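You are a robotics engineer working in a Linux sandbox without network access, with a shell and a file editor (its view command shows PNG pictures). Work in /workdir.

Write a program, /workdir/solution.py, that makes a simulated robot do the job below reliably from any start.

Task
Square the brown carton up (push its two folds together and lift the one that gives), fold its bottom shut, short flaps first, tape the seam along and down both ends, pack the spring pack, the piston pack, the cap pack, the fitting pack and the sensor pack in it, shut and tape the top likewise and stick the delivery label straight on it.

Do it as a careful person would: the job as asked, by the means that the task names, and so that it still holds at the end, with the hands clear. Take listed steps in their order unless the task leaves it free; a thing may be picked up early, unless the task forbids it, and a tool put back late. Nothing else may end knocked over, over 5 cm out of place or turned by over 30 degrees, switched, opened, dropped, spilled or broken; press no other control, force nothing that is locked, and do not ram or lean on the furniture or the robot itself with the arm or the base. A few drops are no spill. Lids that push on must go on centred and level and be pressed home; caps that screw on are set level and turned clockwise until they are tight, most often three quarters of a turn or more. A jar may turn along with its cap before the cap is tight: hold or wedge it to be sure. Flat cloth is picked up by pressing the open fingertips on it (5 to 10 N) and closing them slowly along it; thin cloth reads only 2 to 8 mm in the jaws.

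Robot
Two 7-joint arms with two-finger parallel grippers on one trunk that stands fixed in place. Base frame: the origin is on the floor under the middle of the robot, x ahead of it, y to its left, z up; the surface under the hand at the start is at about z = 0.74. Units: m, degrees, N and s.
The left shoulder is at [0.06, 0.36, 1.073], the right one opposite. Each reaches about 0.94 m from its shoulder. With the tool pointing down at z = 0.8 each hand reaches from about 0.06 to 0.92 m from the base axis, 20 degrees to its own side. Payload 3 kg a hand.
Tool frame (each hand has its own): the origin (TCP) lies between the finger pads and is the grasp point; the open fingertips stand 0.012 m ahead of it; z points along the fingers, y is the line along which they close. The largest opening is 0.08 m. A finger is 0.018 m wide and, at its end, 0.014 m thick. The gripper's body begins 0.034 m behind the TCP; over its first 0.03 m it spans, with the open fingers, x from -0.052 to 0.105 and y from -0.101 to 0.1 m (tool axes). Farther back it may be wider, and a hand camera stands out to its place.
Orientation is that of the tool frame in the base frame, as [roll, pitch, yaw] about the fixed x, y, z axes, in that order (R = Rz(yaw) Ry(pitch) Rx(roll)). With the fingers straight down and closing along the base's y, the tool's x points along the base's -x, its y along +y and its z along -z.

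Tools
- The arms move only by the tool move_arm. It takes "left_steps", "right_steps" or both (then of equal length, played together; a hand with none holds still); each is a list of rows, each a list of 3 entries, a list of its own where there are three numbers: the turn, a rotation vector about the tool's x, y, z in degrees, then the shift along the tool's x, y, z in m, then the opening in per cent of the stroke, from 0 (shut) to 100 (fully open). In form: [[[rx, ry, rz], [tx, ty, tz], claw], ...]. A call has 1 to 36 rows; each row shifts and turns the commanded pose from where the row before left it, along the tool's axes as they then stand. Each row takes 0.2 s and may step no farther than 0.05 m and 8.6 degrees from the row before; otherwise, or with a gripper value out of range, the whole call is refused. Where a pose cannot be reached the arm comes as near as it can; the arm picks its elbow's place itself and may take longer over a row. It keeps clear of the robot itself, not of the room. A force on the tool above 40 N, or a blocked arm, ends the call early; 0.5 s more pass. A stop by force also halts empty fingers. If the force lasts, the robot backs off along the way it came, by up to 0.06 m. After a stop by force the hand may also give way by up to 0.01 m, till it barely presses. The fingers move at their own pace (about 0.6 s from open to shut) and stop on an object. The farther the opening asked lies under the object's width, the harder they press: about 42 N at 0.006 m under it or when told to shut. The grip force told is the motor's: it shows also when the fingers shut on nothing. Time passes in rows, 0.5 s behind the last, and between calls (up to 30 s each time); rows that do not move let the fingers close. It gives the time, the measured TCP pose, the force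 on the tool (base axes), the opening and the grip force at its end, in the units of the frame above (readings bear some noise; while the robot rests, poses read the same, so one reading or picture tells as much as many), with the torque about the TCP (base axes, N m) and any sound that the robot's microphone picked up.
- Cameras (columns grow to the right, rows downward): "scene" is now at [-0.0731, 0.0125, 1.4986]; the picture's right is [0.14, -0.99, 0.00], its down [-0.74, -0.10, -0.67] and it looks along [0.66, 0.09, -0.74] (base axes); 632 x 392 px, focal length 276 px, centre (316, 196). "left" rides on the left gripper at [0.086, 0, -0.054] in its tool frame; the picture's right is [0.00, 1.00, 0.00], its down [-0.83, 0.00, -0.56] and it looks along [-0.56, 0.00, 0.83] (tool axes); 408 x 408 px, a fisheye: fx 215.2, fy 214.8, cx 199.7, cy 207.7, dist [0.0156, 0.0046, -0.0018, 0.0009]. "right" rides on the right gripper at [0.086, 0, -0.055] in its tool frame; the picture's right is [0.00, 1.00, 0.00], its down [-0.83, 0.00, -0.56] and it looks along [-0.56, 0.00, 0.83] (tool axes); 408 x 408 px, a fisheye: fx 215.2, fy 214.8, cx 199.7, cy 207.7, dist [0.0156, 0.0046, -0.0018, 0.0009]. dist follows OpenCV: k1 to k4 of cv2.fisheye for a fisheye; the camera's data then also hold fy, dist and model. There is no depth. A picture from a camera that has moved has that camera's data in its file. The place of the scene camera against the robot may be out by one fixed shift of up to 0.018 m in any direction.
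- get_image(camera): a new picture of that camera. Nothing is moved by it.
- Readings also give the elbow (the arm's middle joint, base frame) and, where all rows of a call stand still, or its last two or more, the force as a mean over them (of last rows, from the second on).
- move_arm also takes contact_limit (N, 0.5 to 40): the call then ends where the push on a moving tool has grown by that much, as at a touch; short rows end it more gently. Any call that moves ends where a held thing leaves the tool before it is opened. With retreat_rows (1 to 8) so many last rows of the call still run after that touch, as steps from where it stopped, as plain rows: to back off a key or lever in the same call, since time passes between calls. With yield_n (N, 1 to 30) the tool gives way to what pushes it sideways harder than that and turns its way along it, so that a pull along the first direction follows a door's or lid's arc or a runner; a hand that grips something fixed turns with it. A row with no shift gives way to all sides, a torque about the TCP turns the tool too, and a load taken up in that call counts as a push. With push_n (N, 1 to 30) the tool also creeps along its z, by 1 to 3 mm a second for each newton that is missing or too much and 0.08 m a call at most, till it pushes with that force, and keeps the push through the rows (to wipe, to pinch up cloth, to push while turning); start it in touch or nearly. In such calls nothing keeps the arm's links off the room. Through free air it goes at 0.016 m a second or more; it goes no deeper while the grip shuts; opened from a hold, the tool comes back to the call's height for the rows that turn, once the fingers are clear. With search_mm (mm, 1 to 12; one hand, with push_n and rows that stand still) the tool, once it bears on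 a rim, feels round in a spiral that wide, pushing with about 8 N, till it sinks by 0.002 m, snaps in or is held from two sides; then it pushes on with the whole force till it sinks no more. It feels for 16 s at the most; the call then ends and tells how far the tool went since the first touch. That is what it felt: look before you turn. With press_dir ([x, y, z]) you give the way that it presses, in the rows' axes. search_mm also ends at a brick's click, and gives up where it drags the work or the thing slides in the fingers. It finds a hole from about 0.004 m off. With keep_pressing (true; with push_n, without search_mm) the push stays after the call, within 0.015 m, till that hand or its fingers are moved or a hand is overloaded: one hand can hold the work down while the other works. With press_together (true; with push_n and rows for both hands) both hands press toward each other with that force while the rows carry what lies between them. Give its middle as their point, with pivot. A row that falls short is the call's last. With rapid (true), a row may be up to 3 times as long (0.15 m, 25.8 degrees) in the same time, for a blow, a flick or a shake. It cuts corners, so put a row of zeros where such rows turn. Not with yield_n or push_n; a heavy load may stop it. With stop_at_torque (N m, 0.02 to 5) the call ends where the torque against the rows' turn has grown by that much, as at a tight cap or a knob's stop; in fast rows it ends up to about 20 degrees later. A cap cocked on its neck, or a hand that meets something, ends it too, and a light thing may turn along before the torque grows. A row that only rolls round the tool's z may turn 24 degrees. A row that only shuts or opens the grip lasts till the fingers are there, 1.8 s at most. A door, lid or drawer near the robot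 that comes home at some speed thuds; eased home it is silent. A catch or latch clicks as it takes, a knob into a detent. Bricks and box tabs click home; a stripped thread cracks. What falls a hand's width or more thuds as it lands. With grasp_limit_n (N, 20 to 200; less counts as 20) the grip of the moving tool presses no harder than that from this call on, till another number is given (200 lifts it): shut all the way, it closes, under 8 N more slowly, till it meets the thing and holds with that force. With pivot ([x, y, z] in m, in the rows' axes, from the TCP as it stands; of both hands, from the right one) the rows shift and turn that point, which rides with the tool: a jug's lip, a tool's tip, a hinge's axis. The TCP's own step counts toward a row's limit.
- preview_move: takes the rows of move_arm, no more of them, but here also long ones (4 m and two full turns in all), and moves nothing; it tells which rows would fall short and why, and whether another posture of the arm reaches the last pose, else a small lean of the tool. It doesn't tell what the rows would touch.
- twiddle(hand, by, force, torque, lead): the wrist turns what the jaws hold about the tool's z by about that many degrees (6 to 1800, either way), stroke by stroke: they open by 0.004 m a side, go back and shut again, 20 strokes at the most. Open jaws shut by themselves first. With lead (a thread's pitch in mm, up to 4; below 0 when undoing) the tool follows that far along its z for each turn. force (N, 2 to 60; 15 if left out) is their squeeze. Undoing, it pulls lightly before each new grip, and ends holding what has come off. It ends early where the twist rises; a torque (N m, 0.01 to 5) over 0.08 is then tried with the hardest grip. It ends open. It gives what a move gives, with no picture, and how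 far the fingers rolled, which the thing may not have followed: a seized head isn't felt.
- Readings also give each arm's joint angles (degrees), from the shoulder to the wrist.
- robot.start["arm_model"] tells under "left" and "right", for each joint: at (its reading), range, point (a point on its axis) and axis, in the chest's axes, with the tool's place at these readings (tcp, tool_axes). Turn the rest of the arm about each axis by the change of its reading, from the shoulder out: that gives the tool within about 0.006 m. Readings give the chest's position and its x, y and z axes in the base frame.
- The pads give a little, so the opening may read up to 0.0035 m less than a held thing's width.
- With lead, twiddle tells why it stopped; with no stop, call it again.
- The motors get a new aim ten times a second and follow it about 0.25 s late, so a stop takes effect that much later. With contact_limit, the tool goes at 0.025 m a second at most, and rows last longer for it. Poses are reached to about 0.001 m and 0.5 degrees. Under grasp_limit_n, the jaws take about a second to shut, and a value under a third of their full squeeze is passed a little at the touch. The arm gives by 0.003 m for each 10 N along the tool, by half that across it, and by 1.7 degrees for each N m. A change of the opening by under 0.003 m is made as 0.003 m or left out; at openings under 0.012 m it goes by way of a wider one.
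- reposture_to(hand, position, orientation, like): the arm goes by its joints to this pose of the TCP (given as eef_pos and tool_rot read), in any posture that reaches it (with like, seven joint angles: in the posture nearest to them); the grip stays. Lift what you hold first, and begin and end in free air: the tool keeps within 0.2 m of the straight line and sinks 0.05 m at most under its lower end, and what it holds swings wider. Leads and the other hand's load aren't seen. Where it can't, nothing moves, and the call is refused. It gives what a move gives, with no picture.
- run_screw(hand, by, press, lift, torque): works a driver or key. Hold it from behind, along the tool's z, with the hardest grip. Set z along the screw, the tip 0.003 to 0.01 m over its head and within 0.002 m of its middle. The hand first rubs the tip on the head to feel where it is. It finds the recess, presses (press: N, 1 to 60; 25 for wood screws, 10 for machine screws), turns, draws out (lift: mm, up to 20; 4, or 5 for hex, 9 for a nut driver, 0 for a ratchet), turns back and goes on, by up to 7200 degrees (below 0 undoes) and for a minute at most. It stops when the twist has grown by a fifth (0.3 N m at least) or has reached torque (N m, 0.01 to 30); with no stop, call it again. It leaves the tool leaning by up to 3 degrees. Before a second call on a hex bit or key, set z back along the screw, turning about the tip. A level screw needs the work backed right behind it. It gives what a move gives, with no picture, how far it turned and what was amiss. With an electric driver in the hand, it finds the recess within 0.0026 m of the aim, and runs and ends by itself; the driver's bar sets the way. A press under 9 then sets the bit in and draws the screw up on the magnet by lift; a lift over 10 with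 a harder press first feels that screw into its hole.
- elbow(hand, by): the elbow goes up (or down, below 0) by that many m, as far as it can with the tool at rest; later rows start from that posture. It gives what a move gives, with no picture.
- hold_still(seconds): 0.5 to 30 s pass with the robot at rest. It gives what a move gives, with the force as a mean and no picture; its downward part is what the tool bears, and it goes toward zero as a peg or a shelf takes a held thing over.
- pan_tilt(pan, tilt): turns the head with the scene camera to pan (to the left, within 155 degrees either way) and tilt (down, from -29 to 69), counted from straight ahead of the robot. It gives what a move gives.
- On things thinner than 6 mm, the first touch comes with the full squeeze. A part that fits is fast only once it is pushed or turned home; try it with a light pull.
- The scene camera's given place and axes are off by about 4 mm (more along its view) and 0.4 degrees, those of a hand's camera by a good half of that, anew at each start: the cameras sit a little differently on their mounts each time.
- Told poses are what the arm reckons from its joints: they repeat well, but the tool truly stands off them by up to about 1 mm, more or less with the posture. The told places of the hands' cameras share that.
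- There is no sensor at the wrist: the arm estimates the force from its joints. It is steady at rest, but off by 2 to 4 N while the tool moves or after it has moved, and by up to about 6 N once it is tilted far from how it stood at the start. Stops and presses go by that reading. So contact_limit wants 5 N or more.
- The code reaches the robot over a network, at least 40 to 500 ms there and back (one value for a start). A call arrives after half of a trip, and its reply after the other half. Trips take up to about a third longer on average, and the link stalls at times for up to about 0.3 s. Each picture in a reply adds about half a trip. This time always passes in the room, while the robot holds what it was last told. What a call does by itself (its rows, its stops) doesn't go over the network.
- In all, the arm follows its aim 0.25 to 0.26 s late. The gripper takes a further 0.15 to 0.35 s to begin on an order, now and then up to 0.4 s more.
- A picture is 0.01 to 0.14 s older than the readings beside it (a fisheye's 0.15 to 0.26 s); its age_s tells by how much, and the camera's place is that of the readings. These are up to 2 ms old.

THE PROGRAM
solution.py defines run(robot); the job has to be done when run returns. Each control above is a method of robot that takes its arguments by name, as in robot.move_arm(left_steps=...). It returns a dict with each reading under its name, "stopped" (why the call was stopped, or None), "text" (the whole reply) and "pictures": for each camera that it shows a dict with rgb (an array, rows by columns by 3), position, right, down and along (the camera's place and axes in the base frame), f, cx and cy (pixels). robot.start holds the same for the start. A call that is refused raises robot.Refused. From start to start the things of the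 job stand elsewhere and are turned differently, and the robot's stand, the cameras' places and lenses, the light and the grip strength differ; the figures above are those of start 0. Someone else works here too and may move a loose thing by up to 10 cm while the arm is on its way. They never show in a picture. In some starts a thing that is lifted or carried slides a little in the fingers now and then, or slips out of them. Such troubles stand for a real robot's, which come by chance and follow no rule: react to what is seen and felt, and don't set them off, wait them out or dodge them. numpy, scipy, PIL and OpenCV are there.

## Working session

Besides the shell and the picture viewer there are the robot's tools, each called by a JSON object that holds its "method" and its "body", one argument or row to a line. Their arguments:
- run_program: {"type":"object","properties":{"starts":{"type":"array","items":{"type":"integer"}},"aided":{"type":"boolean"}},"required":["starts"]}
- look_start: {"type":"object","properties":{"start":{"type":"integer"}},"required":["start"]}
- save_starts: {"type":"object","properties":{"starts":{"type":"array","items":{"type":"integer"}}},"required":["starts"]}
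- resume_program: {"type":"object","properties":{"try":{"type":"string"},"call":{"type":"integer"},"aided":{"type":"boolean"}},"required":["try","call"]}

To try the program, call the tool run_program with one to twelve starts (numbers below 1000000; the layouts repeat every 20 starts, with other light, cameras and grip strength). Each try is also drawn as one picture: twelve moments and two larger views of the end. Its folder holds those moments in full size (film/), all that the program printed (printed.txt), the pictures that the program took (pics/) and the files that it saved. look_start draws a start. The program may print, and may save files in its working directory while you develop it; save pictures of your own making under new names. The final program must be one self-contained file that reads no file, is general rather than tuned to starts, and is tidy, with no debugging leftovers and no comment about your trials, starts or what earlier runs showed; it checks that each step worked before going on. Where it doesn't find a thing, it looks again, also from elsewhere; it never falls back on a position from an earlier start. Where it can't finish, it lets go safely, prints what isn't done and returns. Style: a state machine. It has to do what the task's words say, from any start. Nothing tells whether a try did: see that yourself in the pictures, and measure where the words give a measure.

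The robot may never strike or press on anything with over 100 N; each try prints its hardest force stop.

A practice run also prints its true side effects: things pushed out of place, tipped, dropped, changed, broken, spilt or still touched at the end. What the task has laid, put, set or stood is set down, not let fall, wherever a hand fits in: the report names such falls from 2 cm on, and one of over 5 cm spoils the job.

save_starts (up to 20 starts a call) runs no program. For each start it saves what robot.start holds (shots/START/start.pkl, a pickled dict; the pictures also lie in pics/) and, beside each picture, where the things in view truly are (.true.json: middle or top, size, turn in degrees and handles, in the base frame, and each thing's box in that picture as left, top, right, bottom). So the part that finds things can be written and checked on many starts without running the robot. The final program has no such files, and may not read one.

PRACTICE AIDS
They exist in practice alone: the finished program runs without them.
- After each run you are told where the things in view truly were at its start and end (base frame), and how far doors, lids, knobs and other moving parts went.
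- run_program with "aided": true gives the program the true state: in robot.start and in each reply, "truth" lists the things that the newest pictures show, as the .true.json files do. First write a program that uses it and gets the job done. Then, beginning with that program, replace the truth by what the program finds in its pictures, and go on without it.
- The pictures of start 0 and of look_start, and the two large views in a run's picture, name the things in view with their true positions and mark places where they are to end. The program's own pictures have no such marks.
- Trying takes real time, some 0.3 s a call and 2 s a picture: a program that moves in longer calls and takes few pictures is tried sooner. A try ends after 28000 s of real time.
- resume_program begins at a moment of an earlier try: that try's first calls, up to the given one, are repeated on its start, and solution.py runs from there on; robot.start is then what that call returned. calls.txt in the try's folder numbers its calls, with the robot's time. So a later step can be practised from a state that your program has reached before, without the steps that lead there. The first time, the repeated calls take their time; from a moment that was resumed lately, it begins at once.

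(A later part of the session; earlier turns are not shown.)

{"method": "run_program", "body": {
  "starts": [200,201,202,203,204,205,206,207,208,209,210,211],
  "aided": false
}}

```text
start 200: the program ran to its end; ended at 1082 s after 474 calls; force stops 0; side effects: none; picture: runs/082_start200/film.png
truly, at the start (base frame, m): brown carton middle [0.575, -0.09, 0.742], turned -90.0 degrees; spring pack middle [0.46, 0.203, 0.756], turned -167.0 degrees; brown carton inside top [0.53, -0.09, 0.823], turned -90.0 degrees; piston pack middle [0.478, 0.272, 0.755], turned -2.0 degrees; cap pack middle [0.558, 0.215, 0.761], turned -88.0 degrees; fitting pack middle [0.587, 0.091, 0.755], turned -94.0 degrees; sensor pack middle [0.688, 0.087, 0.758], turned -177.0 degrees; delivery label middle [0.665, 0.215, 0.815], turned -90.0 degrees; brown carton back wall middle [0.575, -0.25, 0.751], turned to 178.0 degrees (shut 90.0, open 0.0); brown carton back top flap middle [0.666, -0.25, 0.751], turned to 0.0 degrees (shut 90.0, open 0.0); label feeder middle [0.691, 0.215, 0.777], turned -90.0 degrees; brown carton back bottom flap middle [0.484, -0.25, 0.751], turned to 0.0 degrees (shut 90.0, open 0.0); brown carton front top flap middle [0.666, -0.09, 0.742], turned to 0.0 degrees (shut 90.0, open 0.0); red tape gun middle [0.594, -0.478, 0.769], turned 5.0 degrees; brown carton left wall middle [0.575, -0.05, 0.748], turned to 2.0 degrees (shut 90.0, open 0.0); brown carton front bottom flap middle [0.484, -0.09, 0.742], turned to 0.0 degrees (shut 90.0, open 0.0)
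truly, at the end (base frame, m): brown carton middle [0.585, -0.262, 0.792], turned -180.0 degrees; delivery label middle [0.585, -0.216, 0.845], turned -91.0 degrees; red tape gun middle [0.596, -0.479, 0.769], turned 5.0 degrees; label feeder middle [0.691, 0.215, 0.777], turned -90.0 degrees; brown carton front top flap middle [0.585, -0.222, 0.843], turned to 90.1 degrees (shut 90.0, open 0.0); brown carton right top flap middle [0.501, -0.179, 0.839], turned to 89.8 degrees (shut 90.0, open 0.0); brown carton right wall middle [0.46, -0.181, 0.792], turned to 87.6 degrees (shut 90.0, open 0.0)
truly, parts that move: brown carton back wall turns from 90 (shut) to 0 (open) degrees: 178 at the start, 46.4 to 178 on the way, 92.4 at the end; brown carton back top flap turns from 90 (shut) to 0 (open) degrees: 0 at the start, -88 to 90.3 on the way, 90.1 at the end; brown carton back bottom flap turns from 90 (shut) to 0 (open) degrees: 0 at the start, -89.7 to 90.3 on the way, 90 at the end; brown carton front top flap turns from 90 (shut) to 0 (open) degrees: 0 at the start, -88.1 to 90.3 on the way, 90.1 at the end; brown carton left wall turns from 90 (shut) to 0 (open) degrees: 2 at the start, 2 to 133.6 on the way, 87.6 at the end; brown carton front bottom flap turns from 90 (shut) to 0 (open) degrees: 0 at the start, -90.3 to 90.3 on the way, 90 at the end; brown carton left bottom flap turns from 90 (shut) to 0 (open) degrees: 0 at the start, 0 to 93.3 on the way, 89.7 at the end; brown carton left top flap turns from 90 (shut) to 0 (open) degrees: 0 at the start, -1.5 to 90.1 on the way, 89.8 at the end
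The job is done.

start 201: the program ran to its end; ended at 1260 s after 559 calls; force stops 0; side effects: none; picture: runs/082_start201/film.png
truly, at the start (base frame, m): brown carton middle [0.725, -0.19, 0.742], turned -90.0 degrees; spring pack middle [0.617, 0.024, 0.756], turned -76.0 degrees; brown carton inside top [0.68, -0.19, 0.823], turned -90.0 degrees; piston pack middle [0.62, 0.175, 0.755], turned 30.0 degrees; cap pack middle [0.726, 0.119, 0.761], turned 89.0 degrees; fitting pack middle [0.705, 0.005, 0.755], turned -95.0 degrees; sensor pack middle [0.84, -0.021, 0.758], turned -89.0 degrees; delivery label middle [0.815, 0.115, 0.815], turned -90.0 degrees; label feeder middle [0.841, 0.115, 0.777], turned -90.0 degrees; brown carton front bottom flap middle [0.634, -0.19, 0.742], turned to 0.0 degrees (shut 90.0, open 0.0); brown carton left bottom flap middle [0.638, -0.15, 0.748], turned to 0.0 degrees (shut 90.0, open 0.0); brown carton back bottom flap middle [0.634, -0.35, 0.751], turned to 0.0 degrees (shut 90.0, open 0.0); brown carton left wall middle [0.725, -0.15, 0.748], turned to 2.0 degrees (shut 90.0, open 0.0); brown carton back wall middle [0.725, -0.35, 0.751], turned to 178.0 degrees (shut 90.0, open 0.0)
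truly, at the end (base frame, m): brown carton middle [0.641, -0.203, 0.792], turned -180.0 degrees; delivery label middle [0.643, -0.161, 0.845], turned -90.0 degrees; red tape gun middle [0.744, -0.579, 0.769], turned 6.0 degrees; brown carton front top flap middle [0.641, -0.162, 0.843], turned to 90.1 degrees (shut 90.0, open 0.0); brown carton back top flap middle [0.64, -0.08, 0.843], turned to 90.1 degrees (shut 90.0, open 0.0)
truly, parts that move: brown carton front bottom flap turns from 90 (shut) to 0 (open) degrees: 0 at the start, -90.2 to 90.3 on the way, 90 at the end; brown carton left bottom flap turns from 90 (shut) to 0 (open) degrees: 0 at the start, 0 to 90.4 on the way, 89.7 at the end; brown carton back bottom flap turns from 90 (shut) to 0 (open) degrees: 0 at the start, -89.3 to 90.3 on the way, 90 at the end; brown carton left wall turns from 90 (shut) to 0 (open) degrees: 2 at the start, 2 to 132.8 on the way, 89.8 at the end; brown carton back wall turns from 90 (shut) to 0 (open) degrees: 178 at the start, 47.2 to 178 on the way, 90.2 at the end; brown carton back top flap turns from 90 (shut) to 0 (open) degrees: 0 at the start, -88.1 to 90.3 on the way, 90.1 at the end; brown carton front top flap turns from 90 (shut) to 0 (open) degrees: 0 at the start, -88.1 to 90.3 on the way, 90.1 at the end; brown carton left top flap turns from 90 (shut) to 0 (open) degrees: 0 at the start, -2.9 to 90.7 on the way, 89.8 at the end
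Trouble in state clear: the jaws did not close on what they were to hold
The job is done.

start 202: the program ran to its end; ended at 752 s after 395 calls; force stops 0; side effects: none; picture: runs/082_start202/film.png
truly, at the start (base frame, m): brown carton middle [0.615, -0.161, 0.742], turned -86.0 degrees; spring pack middle [0.501, -0.001, 0.756], turned -85.0 degrees; brown carton inside top [0.571, -0.163, 0.823], turned -86.0 degrees; piston pack middle [0.496, 0.17, 0.755], turned 104.0 degrees; cap pack middle [0.633, 0.18, 0.761], turned -95.0 degrees; fitting pack middle [0.62, 0.019, 0.755], turned 17.0 degrees; sensor pack middle [0.813, 0.016, 0.758], turned -169.0 degrees; delivery label middle [0.729, 0.196, 0.815], turned -90.0 degrees; brown carton back wall middle [0.625, -0.32, 0.751], turned to 178.0 degrees (shut 90.0, open 0.0); label feeder middle [0.755, 0.196, 0.777], turned -90.0 degrees; brown carton back top flap middle [0.717, -0.314, 0.751], turned to 0.0 degrees (shut 90.0, open 0.0); brown carton back bottom flap middle [0.534, -0.326, 0.751], turned to 0.0 degrees (shut 90.0, open 0.0); brown carton front top flap middle [0.706, -0.155, 0.742], turned to 0.0 degrees (shut 90.0, open 0.0); brown carton left wall middle [0.613, -0.12, 0.748], turned to 2.0 degrees (shut 90.0, open 0.0); brown carton front bottom flap middle [0.524, -0.166, 0.742], turned to 0.0 degrees (shut 90.0, open 0.0); brown carton left top flap middle [0.7, -0.115, 0.748], turned to 0.0 degrees (shut 90.0, open 0.0)
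truly, at the end (base frame, m): brown carton middle [0.583, -0.264, 0.792], turned -179.0 degrees; spring pack middle [0.559, 0.089, 0.756], turned -115.0 degrees; brown carton inside top [0.582, -0.182, 0.748], turned -179.0 degrees; piston pack middle [0.489, 0.134, 0.755], turned 104.0 degrees; cap pack middle [0.55, 0.21, 0.761], turned -95.0 degrees; fitting pack middle [0.62, 0.271, 0.755], turned 13.0 degrees; sensor pack middle [0.842, 0.07, 0.758], turned 161.0 degrees; delivery label middle [0.729, 0.196, 0.815], turned -90.0 degrees; brown carton front top flap middle [0.583, -0.291, 0.873], turned to -41.6 degrees (shut 90.0, open 0.0); red tape gun middle [0.645, -0.526, 0.769], turned 5.0 degrees; brown carton right top flap middle [0.46, -0.183, 0.88], turned to 0.0 degrees (shut 90.0, open 0.0); brown carton back top flap middle [0.58, -0.073, 0.873], turned to -41.8 degrees (shut 90.0, open 0.0); label feeder middle [0.755, 0.196, 0.777], turned -90.0 degrees; brown carton left top flap middle [0.703, -0.181, 0.88], turned to 0.0 degrees (shut 90.0, open 0.0); brown carton right wall middle [0.46, -0.183, 0.792], turned to 89.7 degrees (shut 90.0, open 0.0)
truly, parts that move: brown carton back wall turns from 90 (shut) to 0 (open) degrees: 178 at the start, 46.8 to 178 on the way, 90.3 at the end; brown carton back top flap turns from 90 (shut) to 0 (open) degrees: 0 at the start, -88.6 to 1 on the way, -41.8 at the end; brown carton back bottom flap turns from 90 (shut) to 0 (open) degrees: 0 at the start, -89.9 to 90.3 on the way, 90 at the end; brown carton front top flap turns from 90 (shut) to 0 (open) degrees: 0 at the start, -87.3 to 0.8 on the way, -41.6 at the end; brown carton left wall turns from 90 (shut) to 0 (open) degrees: 2 at the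 start, 2 to 133.2 on the way, 89.7 at the end; brown carton front bottom flap turns from 90 (shut) to 0 (open) degrees: 0 at the start, -90.5 to 90.3 on the way, 90.1 at the end; brown carton left top flap turns from 90 (shut) to 0 (open) degrees: 0 at the start, 0 to 0 on the way, 0 at the end; brown carton left bottom flap turns from 90 (shut) to 0 (open) degrees: 0 at the start, 0 to 90.7 on the way, 89.8 at the end
Trouble in state pack: the fingers met something on their way to the spring pack
Trouble in state pack: the fingers met something on their way to the spring pack
Trouble in state pack: the fingers met something on their way to the spring pack
Trouble in state pack: the fingers met something on their way to the spring pack
Not done: packing, folding its top shut, taping its top, sticking the label on

start 203: the program ran to its end; ended at 1174 s after 498 calls; force stops 0; side effects: none; picture: runs/082_start203/film.png
truly, at the start (base frame, m): brown carton middle [0.725, -0.14, 0.742], turned -90.0 degrees; spring pack middle [0.632, 0.024, 0.756], turned -13.0 degrees; brown carton inside top [0.68, -0.14, 0.823], turned -90.0 degrees; piston pack middle [0.573, 0.126, 0.755], turned 92.0 degrees; cap pack middle [0.701, 0.253, 0.761], turned 88.0 degrees; fitting pack middle [0.616, 0.244, 0.755], turned -95.0 degrees; sensor pack middle [0.863, 0.054, 0.758], turned 173.0 degrees; delivery label middle [0.815, 0.165, 0.815], turned -90.0 degrees; brown carton back bottom flap middle [0.634, -0.3, 0.751], turned to 0.0 degrees (shut 90.0, open 0.0); brown carton front bottom flap middle [0.634, -0.14, 0.742], turned to 0.0 degrees (shut 90.0, open 0.0); brown carton left bottom flap middle [0.638, -0.1, 0.748], turned to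 0.0 degrees (shut 90.0, open 0.0); brown carton back wall middle [0.725, -0.3, 0.751], turned to 178.0 degrees (shut 90.0, open 0.0); brown carton left wall middle [0.725, -0.1, 0.748], turned to 2.0 degrees (shut 90.0, open 0.0); brown carton back top flap middle [0.816, -0.3, 0.751], turned to 0.0 degrees (shut 90.0, open 0.0); brown carton front top flap middle [0.816, -0.14, 0.742], turned to 0.0 degrees (shut 90.0, open 0.0); brown carton left top flap middle [0.812, -0.1, 0.748], turned to 0.0 degrees (shut 90.0, open 0.0)
truly, at the end (base frame, m): brown carton middle [0.644, -0.2, 0.792], turned -180.0 degrees; delivery label middle [0.642, -0.156, 0.845], turned -89.0 degrees; red tape gun middle [0.744, -0.527, 0.769], turned 5.0 degrees; brown carton back top flap middle [0.638, -0.078, 0.843], turned to 90.1 degrees (shut 90.0, open 0.0); brown carton back wall middle [0.637, -0.037, 0.792], turned to 92.3 degrees (shut 90.0, open 0.0)
truly, parts that move: brown carton back bottom flap turns from 90 (shut) to 0 (open) degrees: 0 at the start, -89.3 to 90.3 on the way, 90 at the end; brown carton front bottom flap turns from 90 (shut) to 0 (open) degrees: 0 at the start, -90.7 to 90.3 on the way, 90 at the end; brown carton left bottom flap turns from 90 (shut) to 0 (open) degrees: 0 at the start, 0 to 91.2 on the way, 89.7 at the end; brown carton back wall turns from 90 (shut) to 0 (open) degrees: 178 at the start, 46.7 to 178 on the way, 92.3 at the end; brown carton left wall turns from 90 (shut) to 0 (open) degrees: 2 at the start, 2 to 133.3 on the way, 87.7 at the end; brown carton back top flap turns from 90 (shut) to 0 (open) degrees: 0 at the start, -88.8 to 90.3 on the way, 90.1 at the end; brown carton front top flap turns from 90 (shut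) to 0 (open) degrees: 0 at the start, -87.8 to 90.3 on the way, 90.1 at the end; brown carton left top flap turns from 90 (shut) to 0 (open) degrees: 0 at the start, -1.5 to 90.4 on the way, 89.8 at the end
Trouble in state clear: the jaws did not close on what they were to hold
Trouble in state pack: stopped in row 5 (left hand): the held thing left the tool; the commanded pose is now the measured one
The job is done.

start 204: the program ran to its end; ended at 1008 s after 448 calls; force stops 0; side effects: none; picture: runs/082_start204/film.png
truly, at the start (base frame, m): brown carton middle [0.626, -0.078, 0.742], turned -83.0 degrees; spring pack middle [0.544, 0.136, 0.756], turned -92.0 degrees; brown carton inside top [0.581, -0.084, 0.823], turned -83.0 degrees; piston pack middle [0.558, 0.247, 0.755], turned -7.0 degrees; cap pack middle [0.678, 0.334, 0.761], turned -5.0 degrees; fitting pack middle [0.667, 0.191, 0.755], turned 125.0 degrees; sensor pack middle [0.8, 0.081, 0.758], turned -12.0 degrees; delivery label middle [0.804, 0.301, 0.815], turned -105.0 degrees; brown carton front bottom flap middle [0.535, -0.089, 0.742], turned to 0.0 degrees (shut 90.0, open 0.0); brown carton left bottom flap middle [0.534, -0.049, 0.748], turned to 0.0 degrees (shut 90.0, open 0.0); brown carton back bottom flap middle [0.554, -0.248, 0.751], turned to 0.0 degrees (shut 90.0, open 0.0); brown carton left wall middle [0.621, -0.039, 0.748], turned to 2.0 degrees (shut 90.0, open 0.0); brown carton back wall middle [0.645, -0.237, 0.751], turned to 178.0 degrees (shut 90.0, open 0.0); brown carton left top flap middle [0.708, -0.028, 0.748], turned to 0.0 degrees (shut 90.0, open 0.0); brown carton front top flap middle [0.716, -0.067, 0.742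], turned to 0.0 degrees (shut 90.0, open 0.0); brown carton back top flap middle [0.736, -0.226, 0.751], turned to 0.0 degrees (shut 90.0, open 0.0)
truly, at the end (base frame, m): brown carton middle [0.634, -0.279, 0.871], turned 22.0 degrees; spring pack middle [0.76, 0.175, 0.756], turned -93.0 degrees; brown carton inside top [0.603, -0.203, 0.916], turned 22.0 degrees; piston pack middle [0.558, 0.247, 0.755], turned -7.0 degrees; cap pack middle [0.678, 0.334, 0.761], turned -5.0 degrees; fitting pack middle [0.667, 0.191, 0.755], turned 125.0 degrees; sensor pack middle [0.8, 0.081, 0.758], turned -12.0 degrees; delivery label middle [0.804, 0.301, 0.815], turned -105.0 degrees; brown carton left bottom flap middle [0.532, -0.234, 0.918], turned to 89.7 degrees (shut 90.0, open 0.0); brown carton front bottom flap middle [0.619, -0.241, 0.922], turned to 89.9 degrees (shut 90.0, open 0.0); brown carton left wall middle [0.493, -0.247, 0.871], turned to 87.6 degrees (shut 90.0, open 0.0); brown carton back bottom flap middle [0.594, -0.163, 0.922], turned to 90.0 degrees (shut 90.0, open 0.0); brown carton left top flap middle [0.493, -0.247, 0.784], turned to 0.0 degrees (shut 90.0, open 0.0); red tape gun middle [0.705, -0.426, 0.769], turned 5.0 degrees; brown carton front top flap middle [0.634, -0.278, 0.78], turned to 1.5 degrees (shut 90.0, open 0.0); brown carton back wall middle [0.579, -0.125, 0.871], turned to 92.4 degrees (shut 90.0, open 0.0)
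truly, parts that move: brown carton front bottom flap turns from 90 (shut) to 0 (open) degrees: 0 at the start, -90 to 90.3 on the way, 89.9 at the end; brown carton left bottom flap turns from 90 (shut) to 0 (open) degrees: 0 at the start, 0 to 90.3 on the way, 89.7 at the end; brown carton back bottom flap turns from 90 (shut) to 0 (open) degrees: 0 at the start, -90.4 to 90.3 on the way, 90 at the end; brown carton left wall turns from 90 (shut) to 0 (open) degrees: 2 at the start, 2 to 133.2 on the way, 87.6 at the end; brown carton back wall turns from 90 (shut) to 0 (open) degrees: 178 at the start, 46.8 to 178 on the way, 92.4 at the end; brown carton left top flap turns from 90 (shut) to 0 (open) degrees: 0 at the start, 0 to 0 on the way, 0 at the end; brown carton front top flap turns from 90 (shut) to 0 (open) degrees: 0 at the start, -0.3 to 2.1 on the way, 1.5 at the end; brown carton back top flap turns from 90 (shut) to 0 (open) degrees: 0 at the start, -1.7 to 1.1 on the way, -0.1 at the end
Trouble in state clear: the jaws did not close on what they were to hold
Trouble in state tape: the tape does not stick
Trouble in state tape: the tape does not stick
Trouble in state tape: the tape does not stick
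Trouble in state tape: the tape does not stick
Not done: taping its bottom, packing, folding its top shut, taping its top, sticking the label on

start 205: the program ran to its end; ended at 1091 s after 462 calls; force stops 0; side effects: none; picture: runs/082_start205/film.png
truly, at the start (base frame, m): brown carton middle [0.488, -0.217, 0.742], turned -75.0 degrees; spring pack middle [0.439, -0.04, 0.756], turned 156.0 degrees; brown carton inside top [0.445, -0.228, 0.823], turned -75.0 degrees; piston pack middle [0.486, 0.193, 0.755], turned 164.0 degrees; cap pack middle [0.749, -0.13, 0.761], turned -96.0 degrees; fitting pack middle [0.537, 0.084, 0.755], turned 114.0 degrees; sensor pack middle [0.696, -0.014, 0.758], turned 164.0 degrees; delivery label middle [0.674, 0.149, 0.815], turned -98.0 degrees; label feeder middle [0.7, 0.145, 0.777], turned -98.0 degrees; brown carton back bottom flap middle [0.441, -0.395, 0.751], turned to 0.0 degrees (shut 90.0, open 0.0); brown carton back wall middle [0.529, -0.372, 0.751], turned to 178.0 degrees (shut 90.0, open 0.0); brown carton front bottom flap middle [0.4, -0.24, 0.742], turned to 0.0 degrees (shut 90.0, open 0.0); brown carton left bottom flap middle [0.393, -0.2, 0.748], turned to 0.0 degrees (shut 90.0, open 0.0); brown carton left wall middle [0.478, -0.178, 0.748], turned to 2.0 degrees (shut 90.0, open 0.0); brown carton back top flap middle [0.617, -0.348, 0.751], turned to 0.0 degrees (shut 90.0, open 0.0); brown carton front top flap middle [0.576, -0.194, 0.742], turned to 0.0 degrees (shut 90.0, open 0.0)
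truly, at the end (base frame, m): brown carton middle [0.634, -0.275, 0.871], turned 21.0 degrees; spring pack middle [0.441, 0.069, 0.756], turned 155.0 degrees; brown carton inside top [0.604, -0.199, 0.916], turned 21.0 degrees; piston pack middle [0.486, 0.193, 0.755], turned 164.0 degrees; cap pack middle [0.819, 0.209, 0.761], turned -97.0 degrees; fitting pack middle [0.541, 0.069, 0.755], turned 84.0 degrees; sensor pack middle [0.759, 0.011, 0.758], turned 74.0 degrees; delivery label middle [0.674, 0.149, 0.815], turned -98.0 degrees; brown carton left bottom flap middle [0.529, -0.229, 0.918], turned to 89.8 degrees (shut 90.0, open 0.0); brown carton front bottom flap middle [0.619, -0.237, 0.922], turned to 90.1 degrees (shut 90.0, open 0.0); brown carton left wall middle [0.491, -0.243, 0.871], turned to 89.5 degrees (shut 90.0, open 0.0); red tape gun middle [0.603, -0.579, 0.769], turned 6.0 degrees; brown carton back bottom flap middle [0.59, -0.16, 0.922], turned to 90.1 degrees (shut 90.0, open 0.0); label feeder middle [0.7, 0.145, 0.777], turned -98.0 degrees; brown carton left top flap middle [0.491, -0.243, 0.784], turned to 0.0 degrees (shut 90.0, open 0.0); brown carton front top flap middle [0.634, -0.274, 0.78], turned to 1.5 degrees (shut 90.0, open 0.0)
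truly, parts that move: brown carton back bottom flap turns from 90 (shut) to 0 (open) degrees: 0 at the start, -90.1 to 90.3 on the way, 90.1 at the end; brown carton back wall turns from 90 (shut) to 0 (open) degrees: 178 at the start, 46.5 to 178 on the way, 90.5 at the end; brown carton front bottom flap turns from 90 (shut) to 0 (open) degrees: 0 at the start, -90 to 90.3 on the way, 90.1 at the end; brown carton left bottom flap turns from 90 (shut) to 0 (open) degrees: 0 at the start, -0.6 to 90.4 on the way, 89.8 at the end; brown carton left wall turns from 90 (shut) to 0 (open) degrees: 2 at the start, 2 to 133.5 on the way, 89.5 at the end; brown carton back top flap turns from 90 (shut) to 0 (open) degrees: 0 at the start, -1.5 to 1.3 on the way, 0.3 at the end; brown carton front top flap turns from 90 (shut) to 0 (open) degrees: 0 at the start, -0.5 to 1.8 on the way, 1.5 at the end; brown carton left top flap turns from 90 (shut) to 0 (open) degrees: 0 at the start, 0 to 0 on the way, 0 at the end
Trouble in state tape: the tape does not stick
Trouble in state tape: the tape does not stick
Trouble in state tape: the tape does not stick
Trouble in state tape: the tape does not stick
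Trouble in state tape: the tape does not stick
Not done: taping its bottom, packing, folding its top shut, taping its top, sticking the label on

start 206: the program ran to its end; ended at 1060 s after 501 calls; force stops 0; side effects: none; picture: runs/082_start206/film.png
truly, at the start (base frame, m): brown carton middle [0.675, -0.24, 0.742], turned -90.0 degrees; spring pack middle [0.702, -0.047, 0.756], turned -79.0 degrees; brown carton inside top [0.63, -0.24, 0.823], turned -90.0 degrees; piston pack middle [0.57, 0.065, 0.755], turned -93.0 degrees; cap pack middle [0.658, 0.065, 0.761], turned -88.0 degrees; fitting pack middle [0.833, -0.071, 0.755], turned -179.0 degrees; sensor pack middle [0.558, 0.151, 0.758], turned -112.0 degrees; delivery label middle [0.765, 0.065, 0.815], turned -90.0 degrees; brown carton back bottom flap middle [0.584, -0.4, 0.751], turned to 0.0 degrees (shut 90.0, open 0.0); brown carton front bottom flap middle [0.584, -0.24, 0.742], turned to 0.0 degrees (shut 90.0, open 0.0); brown carton back wall middle [0.675, -0.4, 0.751], turned to 178.0 degrees (shut 90.0, open 0.0); brown carton left bottom flap middle [0.588, -0.2, 0.748], turned to 0.0 degrees (shut 90.0, open 0.0); label feeder middle [0.791, 0.065, 0.777], turned -90.0 degrees; brown carton left wall middle [0.675, -0.2, 0.748], turned to 2.0 degrees (shut 90.0, open 0.0); brown carton back top flap middle [0.766, -0.4, 0.751], turned to 0.0 degrees (shut 90.0, open 0.0); brown carton front top flap middle [0.766, -0.24, 0.742], turned to 0.0 degrees (shut 90.0, open 0.0)
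truly, at the end (base frame, m): brown carton middle [0.595, -0.261, 0.792], turned -180.0 degrees; delivery label middle [0.59, -0.217, 0.845], turned -90.0 degrees; brown carton front top flap middle [0.595, -0.221, 0.843], turned to 90.1 degrees (shut 90.0, open 0.0); brown carton right top flap middle [0.51, -0.178, 0.839], turned to 89.8 degrees (shut 90.0, open 0.0); red tape gun middle [0.695, -0.632, 0.769], turned 6.0 degrees; brown carton right wall middle [0.47, -0.18, 0.792], turned to 87.6 degrees (shut 90.0, open 0.0)
truly, parts that move: brown carton back bottom flap turns from 90 (shut) to 0 (open) degrees: 0 at the start, -90.3 to 90.3 on the way, 90 at the end; brown carton front bottom flap turns from 90 (shut) to 0 (open) degrees: 0 at the start, -90.3 to 90.3 on the way, 90 at the end; brown carton back wall turns from 90 (shut) to 0 (open) degrees: 178 at the start, 47.2 to 178 on the way, 92.4 at the end; brown carton left bottom flap turns from 90 (shut) to 0 (open) degrees: 0 at the start, 0 to 91.7 on the way, 89.7 at the end; brown carton left wall turns from 90 (shut) to 0 (open) degrees: 2 at the start, 2 to 132.9 on the way, 87.6 at the end; brown carton back top flap turns from 90 (shut) to 0 (open) degrees: 0 at the start, -87.9 to 90.3 on the way, 90.1 at the end; brown carton front top flap turns from 90 (shut) to 0 (open) degrees: 0 at the start, -88.4 to 90.3 on the way, 90.1 at the end; brown carton left top flap turns from 90 (shut) to 0 (open) degrees: 0 at the start, -1.5 to 90.9 on the way, 89.8 at the end
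The job is done.

start 207: the program ran to its end; ended at 1139 s after 506 calls; force stops 0; side effects: none; picture: runs/082_start207/film.png
truly, at the start (base frame, m): brown carton middle [0.519, -0.173, 0.742], turned -81.0 degrees; spring pack middle [0.492, 0.226, 0.756], turned 97.0 degrees; brown carton inside top [0.475, -0.18, 0.823], turned -81.0 degrees; piston pack middle [0.405, 0.262, 0.755], turned 132.0 degrees; cap pack middle [0.534, 0.122, 0.761], turned -80.0 degrees; fitting pack middle [0.506, 0.011, 0.755], turned 79.0 degrees; sensor pack middle [0.62, 0.006, 0.758], turned -10.0 degrees; delivery label middle [0.655, 0.17, 0.815], turned -121.0 degrees; brown carton back wall middle [0.544, -0.331, 0.751], turned to 178.0 degrees (shut 90.0, open 0.0); brown carton back top flap middle [0.634, -0.317, 0.751], turned to 0.0 degrees (shut 90.0, open 0.0); brown carton back bottom flap middle [0.454, -0.346, 0.751], turned to 0.0 degrees (shut 90.0, open 0.0); label feeder middle [0.677, 0.156, 0.777], turned -121.0 degrees; brown carton front top flap middle [0.609, -0.159, 0.742], turned to 0.0 degrees (shut 90.0, open 0.0); brown carton left wall middle [0.512, -0.134, 0.748], turned to 2.0 degrees (shut 90.0, open 0.0); brown carton left top flap middle [0.599, -0.12, 0.748], turned to 0.0 degrees (shut 90.0, open 0.0); brown carton front bottom flap middle [0.428, -0.188, 0.742], turned to 0.0 degrees (shut 90.0, open 0.0)
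truly, at the end (base frame, m): brown carton middle [0.574, -0.291, 0.792], turned 180.0 degrees; delivery label middle [0.568, -0.249, 0.845], turned -90.0 degrees; red tape gun middle [0.546, -0.528, 0.769], turned 5.0 degrees; brown carton front top flap middle [0.574, -0.251, 0.843], turned to 90.1 degrees (shut 90.0, open 0.0); label feeder middle [0.677, 0.156, 0.777], turned -121.0 degrees; brown carton right top flap middle [0.49, -0.208, 0.839], turned to 89.8 degrees (shut 90.0, open 0.0); brown carton back top flap middle [0.568, -0.169, 0.843], turned to 90.1 degrees (shut 90.0, open 0.0); brown carton right wall middle [0.449, -0.209, 0.792], turned to 87.7 degrees (shut 90.0, open 0.0)
truly, parts that move: brown carton back wall turns from 90 (shut) to 0 (open) degrees: 178 at the start, 46.9 to 178 on the way, 92.3 at the end; brown carton back top flap turns from 90 (shut) to 0 (open) degrees: 0 at the start, -88.2 to 90.3 on the way, 90.1 at the end; brown carton back bottom flap turns from 90 (shut) to 0 (open) degrees: 0 at the start, -89.6 to 90.3 on the way, 90 at the end; brown carton front top flap turns from 90 (shut) to 0 (open) degrees: 0 at the start, -88.4 to 90.3 on the way, 90.1 at the end; brown carton left wall turns from 90 (shut) to 0 (open) degrees: 2 at the start, 2 to 133.1 on the way, 87.7 at the end; brown carton left top flap turns from 90 (shut) to 0 (open) degrees: 0 at the start, -1.5 to 90.3 on the way, 89.8 at the end; brown carton front bottom flap turns from 90 (shut) to 0 (open) degrees: 0 at the start, -89.9 to 90.3 on the way, 90 at the end; brown carton left bottom flap turns from 90 (shut) to 0 (open) degrees: 0 at the start, 0 to 92.7 on the way, 89.7 at the end
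Trouble in state clear: stopped in row 2 (left hand): the held thing left the tool; the commanded pose is now the measured one
Trouble in state pack: stopped in row 4 (left hand): the held thing left the tool; the commanded pose is now the measured one
The job is done.

start 208: the program ran to its end; ended at 1189 s after 537 calls; force stops 0; side effects: none; picture: runs/082_start208/film.png
truly, at the start (base frame, m): spring pack middle [0.567, 0.096, 0.756], turned -109.0 degrees; brown carton inside top [0.729, -0.213, 0.823], turned -89.0 degrees; piston pack middle [0.612, 0.22, 0.755], turned 73.0 degrees; cap pack middle [0.66, 0.062, 0.761], turned 75.0 degrees; fitting pack middle [0.658, -0.043, 0.755], turned -154.0 degrees; sensor pack middle [0.579, -0.147, 0.758], turned 139.0 degrees; delivery label middle [0.77, 0.056, 0.815], turned -74.0 degrees; brown carton back bottom flap middle [0.685, -0.374, 0.751], turned to 0.0 degrees (shut 90.0, open 0.0); brown carton front bottom flap middle [0.683, -0.214, 0.742], turned to 0.0 degrees (shut 90.0, open 0.0); brown carton left bottom flap middle [0.686, -0.173, 0.748], turned to 0.0 degrees (shut 90.0, open 0.0); label feeder middle [0.795, 0.063, 0.777], turned -74.0 degrees
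truly, at the end (base frame, m): brown carton middle [0.594, -0.262, 0.792], turned -180.0 degrees; delivery label middle [0.591, -0.214, 0.845], turned -90.0 degrees; brown carton front top flap middle [0.594, -0.222, 0.843], turned to 90.1 degrees (shut 90.0, open 0.0); red tape gun middle [0.696, -0.577, 0.769], turned 6.0 degrees; brown carton right top flap middle [0.511, -0.18, 0.839], turned to 89.8 degrees (shut 90.0, open 0.0); brown carton right wall middle [0.47, -0.181, 0.792], turned to 88.7 degrees (shut 90.0, open 0.0)
truly, parts that move: brown carton back bottom flap turns from 90 (shut) to 0 (open) degrees: 0 at the start, -89.7 to 90.3 on the way, 90 at the end; brown carton front bottom flap turns from 90 (shut) to 0 (open) degrees: 0 at the start, -90.5 to 90.3 on the way, 90 at the end; brown carton left bottom flap turns from 90 (shut) to 0 (open) degrees: 0 at the start, 0 to 91.4 on the way, 89.7 at the end; brown carton back wall turns from 90 (shut) to 0 (open) degrees: 178 at the start, 47 to 178 on the way, 91.3 at the end; brown carton left wall turns from 90 (shut) to 0 (open) degrees: 2 at the start, 2 to 133 on the way, 88.7 at the end; brown carton back top flap turns from 90 (shut) to 0 (open) degrees: 0 at the start, -87.4 to 90.3 on the way, 90.1 at the end; brown carton front top flap turns from 90 (shut) to 0 (open) degrees: 0 at the start, -87.3 to 90.3 on the way, 90.1 at the end; brown carton left top flap turns from 90 (shut) to 0 (open) degrees: 0 at the start, -1.5 to 91 on the way, 89.8 at the end
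Trouble in state clear: stopped in row 5 (left hand): the held thing left the tool; the commanded pose is now the measured one
Trouble in state pack: stopped in row 8 (left hand): the held thing left the tool; the commanded pose is now the measured one
The job is done.

start 209: the program ran to its end; ended at 1067 s after 494 calls; force stops 1, the hardest at 43 N; side effects: none; picture: runs/082_start209/film.png
truly, at the start (base frame, m): spring pack middle [0.546, 0.051, 0.756], turned -63.0 degrees; brown carton inside top [0.667, -0.16, 0.823], turned -96.0 degrees; piston pack middle [0.572, 0.272, 0.755], turned -100.0 degrees; cap pack middle [0.656, 0.199, 0.761], turned -68.0 degrees; fitting pack middle [0.551, 0.148, 0.755], turned 10.0 degrees; sensor pack middle [0.72, 0.018, 0.758], turned 82.0 degrees; delivery label middle [0.865, 0.069, 0.815], turned -83.0 degrees; brown carton front bottom flap middle [0.621, -0.156, 0.742], turned to 0.0 degrees (shut 90.0, open 0.0); brown carton left bottom flap middle [0.629, -0.116, 0.748], turned to 0.0 degrees (shut 90.0, open 0.0); brown carton back bottom flap middle [0.606, -0.315, 0.751], turned to 0.0 degrees (shut 90.0, open 0.0); brown carton left wall middle [0.716, -0.125, 0.748], turned to 2.0 degrees (shut 90.0, open 0.0); brown carton back wall middle [0.696, -0.324, 0.751], turned to 178.0 degrees (shut 90.0, open 0.0); brown carton left top flap middle [0.803, -0.133, 0.748], turned to 0.0 degrees (shut 90.0, open 0.0); brown carton front top flap middle [0.803, -0.173, 0.742], turned to 0.0 degrees (shut 90.0, open 0.0); brown carton back top flap middle [0.787, -0.333, 0.751], turned to 0.0 degrees (shut 90.0, open 0.0)
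truly, at the end (base frame, m): brown carton middle [0.595, -0.262, 0.792], turned -180.0 degrees; delivery label middle [0.596, -0.217, 0.845], turned -91.0 degrees; brown carton front top flap middle [0.595, -0.222, 0.843], turned to 90.1 degrees (shut 90.0, open 0.0); red tape gun middle [0.694, -0.53, 0.769], turned 6.0 degrees; brown carton right top flap middle [0.51, -0.179, 0.839], turned to 89.8 degrees (shut 90.0, open 0.0); brown carton right wall middle [0.47, -0.181, 0.792], turned to 87.6 degrees (shut 90.0, open 0.0)
truly, parts that move: brown carton front bottom flap turns from 90 (shut) to 0 (open) degrees: 0 at the start, -90.1 to 90.3 on the way, 90 at the end; brown carton left bottom flap turns from 90 (shut) to 0 (open) degrees: 0 at the start, 0 to 91.6 on the way, 89.7 at the end; brown carton back bottom flap turns from 90 (shut) to 0 (open) degrees: 0 at the start, -90.4 to 90.3 on the way, 90 at the end; brown carton left wall turns from 90 (shut) to 0 (open) degrees: 2 at the start, 2 to 133.3 on the way, 87.6 at the end; brown carton back wall turns from 90 (shut) to 0 (open) degrees: 178 at the start, 46.7 to 178 on the way, 92.4 at the end; brown carton left top flap turns from 90 (shut) to 0 (open) degrees: 0 at the start, -1.5 to 90.5 on the way, 89.8 at the end; brown carton front top flap turns from 90 (shut) to 0 (open) degrees: 0 at the start, -88.2 to 90.3 on the way, 90.1 at the end; brown carton back top flap turns from 90 (shut) to 0 (open) degrees: 0 at the start, -87.5 to 90.3 on the way, 90.1 at the end
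Trouble in state crack: stopped in row 20 (right hand): the force on the tool passed its limit at 43 N (the readings are from after the stop); the commanded pose is now the measured one
Trouble in state pack: the jaws did not close on what they were to hold
Trouble in state pack: stopped in row 15 (left hand): the held thing left the tool; the commanded pose is now the measured one
The job is done.

start 210: the program ran to its end; ended at 1067 s after 512 calls; force stops 0; side effects: none; picture: runs/082_start210/film.png
truly, at the start (base frame, m): brown carton middle [0.571, -0.123, 0.742], turned -66.0 degrees; spring pack middle [0.753, 0.127, 0.756], turned 128.0 degrees; brown carton inside top [0.53, -0.141, 0.823], turned -66.0 degrees; piston pack middle [0.471, 0.111, 0.755], turned 127.0 degrees; cap pack middle [0.582, 0.149, 0.761], turned -96.0 degrees; fitting pack middle [0.451, 0.245, 0.755], turned 39.0 degrees; sensor pack middle [0.648, 0.093, 0.758], turned -84.0 degrees; delivery label middle [0.691, 0.252, 0.815], turned -78.0 degrees; label feeder middle [0.716, 0.258, 0.777], turned -78.0 degrees; brown carton back bottom flap middle [0.552, -0.306, 0.751], turned to 0.0 degrees (shut 90.0, open 0.0); brown carton back wall middle [0.636, -0.269, 0.751], turned to 178.0 degrees (shut 90.0, open 0.0); red tape gun middle [0.594, -0.478, 0.769], turned 5.0 degrees; brown carton back top flap middle [0.719, -0.231, 0.751], turned to 0.0 degrees (shut 90.0, open 0.0); brown carton front bottom flap middle [0.487, -0.16, 0.742], turned to 0.0 degrees (shut 90.0, open 0.0); brown carton left bottom flap middle [0.474, -0.122, 0.748], turned to 0.0 degrees (shut 90.0, open 0.0); brown carton left wall middle [0.554, -0.086, 0.748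], turned to 2.0 degrees (shut 90.0, open 0.0)
truly, at the end (base frame, m): brown carton middle [0.59, -0.262, 0.792], turned -180.0 degrees; delivery label middle [0.583, -0.212, 0.845], turned -91.0 degrees; red tape gun middle [0.597, -0.472, 0.769], turned 5.0 degrees; brown carton front top flap middle [0.589, -0.221, 0.843], turned to 90.1 degrees (shut 90.0, open 0.0); label feeder middle [0.716, 0.258, 0.777], turned -78.0 degrees; brown carton right top flap middle [0.505, -0.179, 0.839], turned to 89.8 degrees (shut 90.0, open 0.0); brown carton right wall middle [0.464, -0.181, 0.792], turned to 87.7 degrees (shut 90.0, open 0.0)
truly, parts that move: brown carton back bottom flap turns from 90 (shut) to 0 (open) degrees: 0 at the start, -89.8 to 90.3 on the way, 90 at the end; brown carton back wall turns from 90 (shut) to 0 (open) degrees: 178 at the start, 46.3 to 178 on the way, 92.3 at the end; brown carton back top flap turns from 90 (shut) to 0 (open) degrees: 0 at the start, -87.5 to 90.3 on the way, 90.1 at the end; brown carton front bottom flap turns from 90 (shut) to 0 (open) degrees: 0 at the start, -89.9 to 90.3 on the way, 90 at the end; brown carton left bottom flap turns from 90 (shut) to 0 (open) degrees: 0 at the start, 0 to 91.2 on the way, 89.7 at the end; brown carton left wall turns from 90 (shut) to 0 (open) degrees: 2 at the start, 2 to 133.7 on the way, 87.7 at the end; brown carton left top flap turns from 90 (shut) to 0 (open) degrees: 0 at the start, -1.5 to 90.2 on the way, 89.8 at the end; brown carton front top flap turns from 90 (shut) to 0 (open) degrees: 0 at the start, -85.4 to 90.3 on the way, 90.1 at the end
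Trouble in state clear: the fingers met something on their way to the sensor pack
The job is done.

start 211: the program ran to its end; ended at 870 s after 399 calls; force stops 0; side effects: none; picture: runs/082_start211/film.png
truly, at the start (base frame, m): brown carton middle [0.645, -0.217, 0.742], turned -78.0 degrees; spring pack middle [0.521, -0.013, 0.756], turned 171.0 degrees; brown carton inside top [0.601, -0.226, 0.823], turned -78.0 degrees; piston pack middle [0.497, 0.163, 0.755], turned 98.0 degrees; cap pack middle [0.623, 0.024, 0.761], turned -65.0 degrees; fitting pack middle [0.819, -0.119, 0.755], turned -100.0 degrees; sensor pack middle [0.644, 0.116, 0.758], turned 93.0 degrees; delivery label middle [0.772, 0.035, 0.815], turned -90.0 degrees; label feeder middle [0.798, 0.035, 0.777], turned -90.0 degrees; brown carton back bottom flap middle [0.589, -0.392, 0.751], turned to 0.0 degrees (shut 90.0, open 0.0); brown carton front bottom flap middle [0.555, -0.236, 0.742], turned to 0.0 degrees (shut 90.0, open 0.0); brown carton left bottom flap middle [0.551, -0.195, 0.748], turned to 0.0 degrees (shut 90.0, open 0.0); brown carton back wall middle [0.678, -0.373, 0.751], turned to 178.0 degrees (shut 90.0, open 0.0); brown carton left wall middle [0.636, -0.177, 0.748], turned to 2.0 degrees (shut 90.0, open 0.0); brown carton back top flap middle [0.767, -0.354, 0.751], turned to 0.0 degrees (shut 90.0, open 0.0); brown carton front top flap middle [0.734, -0.197, 0.742], turned to 0.0 degrees (shut 90.0, open 0.0)
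truly, at the end (base frame, m): brown carton middle [0.579, -0.261, 0.792], turned -180.0 degrees; spring pack middle [0.48, -0.189, 0.763], turned 91.0 degrees; brown carton inside top [0.579, -0.179, 0.748], turned -180.0 degrees; piston pack middle [0.53, -0.188, 0.762], turned -89.0 degrees; cap pack middle [0.594, -0.19, 0.765], turned 90.0 degrees; sensor pack middle [0.644, 0.116, 0.758], turned 93.0 degrees; delivery label middle [0.772, 0.035, 0.815], turned -90.0 degrees; brown carton front top flap middle [0.579, -0.288, 0.874], turned to -41.5 degrees (shut 90.0, open 0.0); red tape gun middle [0.644, -0.624, 0.769], turned 6.0 degrees; brown carton right top flap middle [0.456, -0.179, 0.88], turned to 0.1 degrees (shut 90.0, open 0.0); brown carton back top flap middle [0.576, -0.07, 0.873], turned to -41.8 degrees (shut 90.0, open 0.0); brown carton left top flap middle [0.7, -0.179, 0.88], turned to -1.5 degrees (shut 90.0, open 0.0); brown carton right wall middle [0.456, -0.179, 0.792], turned to 89.0 degrees (shut 90.0, open 0.0)
truly, parts that move: brown carton back bottom flap turns from 90 (shut) to 0 (open) degrees: 0 at the start, -89.8 to 90.3 on the way, 90 at the end; brown carton front bottom flap turns from 90 (shut) to 0 (open) degrees: 0 at the start, -90.7 to 90.3 on the way, 90 at the end; brown carton left bottom flap turns from 90 (shut) to 0 (open) degrees: 0 at the start, 0 to 91.8 on the way, 89.7 at the end; brown carton back wall turns from 90 (shut) to 0 (open) degrees: 178 at the start, 46.5 to 178 on the way, 91 at the end; brown carton left wall turns from 90 (shut) to 0 (open) degrees: 2 at the start, 2 to 133.5 on the way, 89 at the end; brown carton back top flap turns from 90 (shut) to 0 (open) degrees: 0 at the start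, -89.1 to 1.5 on the way, -41.8 at the end; brown carton front top flap turns from 90 (shut) to 0 (open) degrees: 0 at the start, -87 to 0.7 on the way, -41.5 at the end; brown carton left top flap turns from 90 (shut) to 0 (open) degrees: 0 at the start, -1.5 to 0 on the way, -1.5 at the end
Trouble in state tape: stopped in row 13 (right hand): the held thing left the tool; the commanded pose is now the measured one
Trouble in state pack: the jaws did not close on what they were to hold
Trouble in state pack: the hand cannot get at the fitting pack
Trouble in state pack: the hand cannot get at the fitting pack
Trouble in state pack: the hand cannot get at the fitting pack
Trouble in state pack: the hand cannot get at the fitting pack
Trouble in state pack: the hand cannot get at the fitting pack
Trouble in state pack: the hand cannot get at the fitting pack
Trouble in state pack: the hand cannot get at the fitting pack
Trouble in state pack: the hand cannot get at the fitting pack
Trouble in state pack: the hand cannot get at the fitting pack
Trouble in state pack: the hand cannot get at the fitting pack
Trouble in state pack: the hand cannot get at the fitting pack
Trouble in state pack: the hand cannot get at the fitting pack
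Trouble in state pack: the hand cannot get at the fitting pack
Trouble in state pack: the hand cannot get at the fitting pack
Not done: packing, folding its top shut, taping its top, sticking the label on
```

```bash
cd /workdir; ls runs/082_start204 runs/082_start204/pics | head -30; ls runs/082_start204/pics | wc -l; sed -n 150,260p runs/082_start204/calls.txt | cut -c1-200
```

```text
runs/082_start204:
calls.txt
film
film.png
pics
printed.txt
solution.py

runs/082_start204/pics:
000_left.json
000_left.png
000_right.json
000_right.png
000_scene.json
000_scene.png
003_left.json
003_left.png
004_right.json
004_right.png
008_left.json
008_left.png
009_right.json
009_right.png
013_left.json
013_left.png
026_left.json
026_left.png
030_left.json
030_left.png
034_left.json
138
150 334.9 s reposture_to
151 335.7 s move_arm
152 335.9 s get_image
153 336.1 s get_image
154 339.8 s move_arm
155 340.7 s move_arm
156 340.8 s get_image
157 347.0 s reposture_to
158 349.9 s move_arm
159 353.4 s move_arm
160 355.1 s move_arm
161 357.3 s move_arm
162 359.1 s move_arm
163 360.8 s move_arm
164 365.3 s move_arm
165 367.4 s move_arm
166 370.3 s move_arm
167 371.4 s move_arm
168 373.4 s move_arm
169 375.2 s move_arm
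170 377.3 s move_arm
171 381.1 s move_arm
172 382.4 s move_arm
173 383.6 s move_arm
174 384.9 s move_arm
175 388.2 s move_arm
176 392.4 s move_arm
177 393.9 s move_arm
178 401.8 s move_arm
179 403.2 s move_arm
180 406.4 s move_arm
181 409.7 s move_arm
182 413.1 s move_arm
183 415.1 s move_arm
184 416.2 s move_arm
185 421.1 s move_arm
186 425.5 s move_arm
187 427.2 s move_arm
188 430.5 s move_arm
189 431.7 s move_arm
190 435.0 s move_arm
191 441.6 s reposture_to
192 442.5 s move_arm
193 442.6 s get_image
194 442.9 s get_image
195 446.3 s move_arm
196 448.6 s move_arm
197 449.4 s move_arm
198 449.6 s get_image
199 454.5 s move_arm
200 455.4 s move_arm
201 455.5 s get_image
202 460.1 s move_arm
203 463.4 s move_arm
204 464.2 s move_arm
205 464.4 s get_image
206 470.4 s reposture_to
207 474.1 s move_arm
208 477.5 s move_arm
209 479.2 s move_arm
210 481.5 s move_arm
211 483.1 s move_arm
212 484.8 s move_arm
213 489.3 s move_arm
214 491.3 s move_arm
215 494.2 s move_arm
216 495.3 s move_arm
217 497.3 s move_arm
218 498.5 s move_arm
219 500.6 s move_arm
220 501.7 s move_arm
221 503.8 s move_arm
222 505.1 s move_arm
223 507.2 s move_arm
224 508.4 s move_arm
225 510.5 s move_arm
226 514.9 s move_arm
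227 519.4 s move_arm
228 521.4 s move_arm
229 523.1 s move_arm
230 524.4 s move_arm
231 525.4 s move_arm
232 528.9 s move_arm
233 531.2 s move_arm
234 532.4 s move_arm
235 534.7 s move_arm
236 535.6 s move_arm
237 535.7 s get_image
238 539.2 s move_arm
239 541.2 s reposture_to
240 548.3 s reposture_to
241 549.1 s move_arm
242 549.3 s get_image
243 549.5 s get_image
244 553.0 s move_arm
245 555.2 s move_arm
246 556.1 s move_arm
247 556.2 s get_image
248 561.2 s move_arm
249 562.1 s move_arm
250 562.2 s get_image
251 566.6 s move_arm
252 569.9 s move_arm
253 570.7 s move_arm
254 570.9 s get_image
255 577.0 s reposture_to
256 580.6 s move_arm
257 584.1 s move_arm
258 585.8 s move_arm
259 588.1 s move_arm
260 589.9 s move_arm
```

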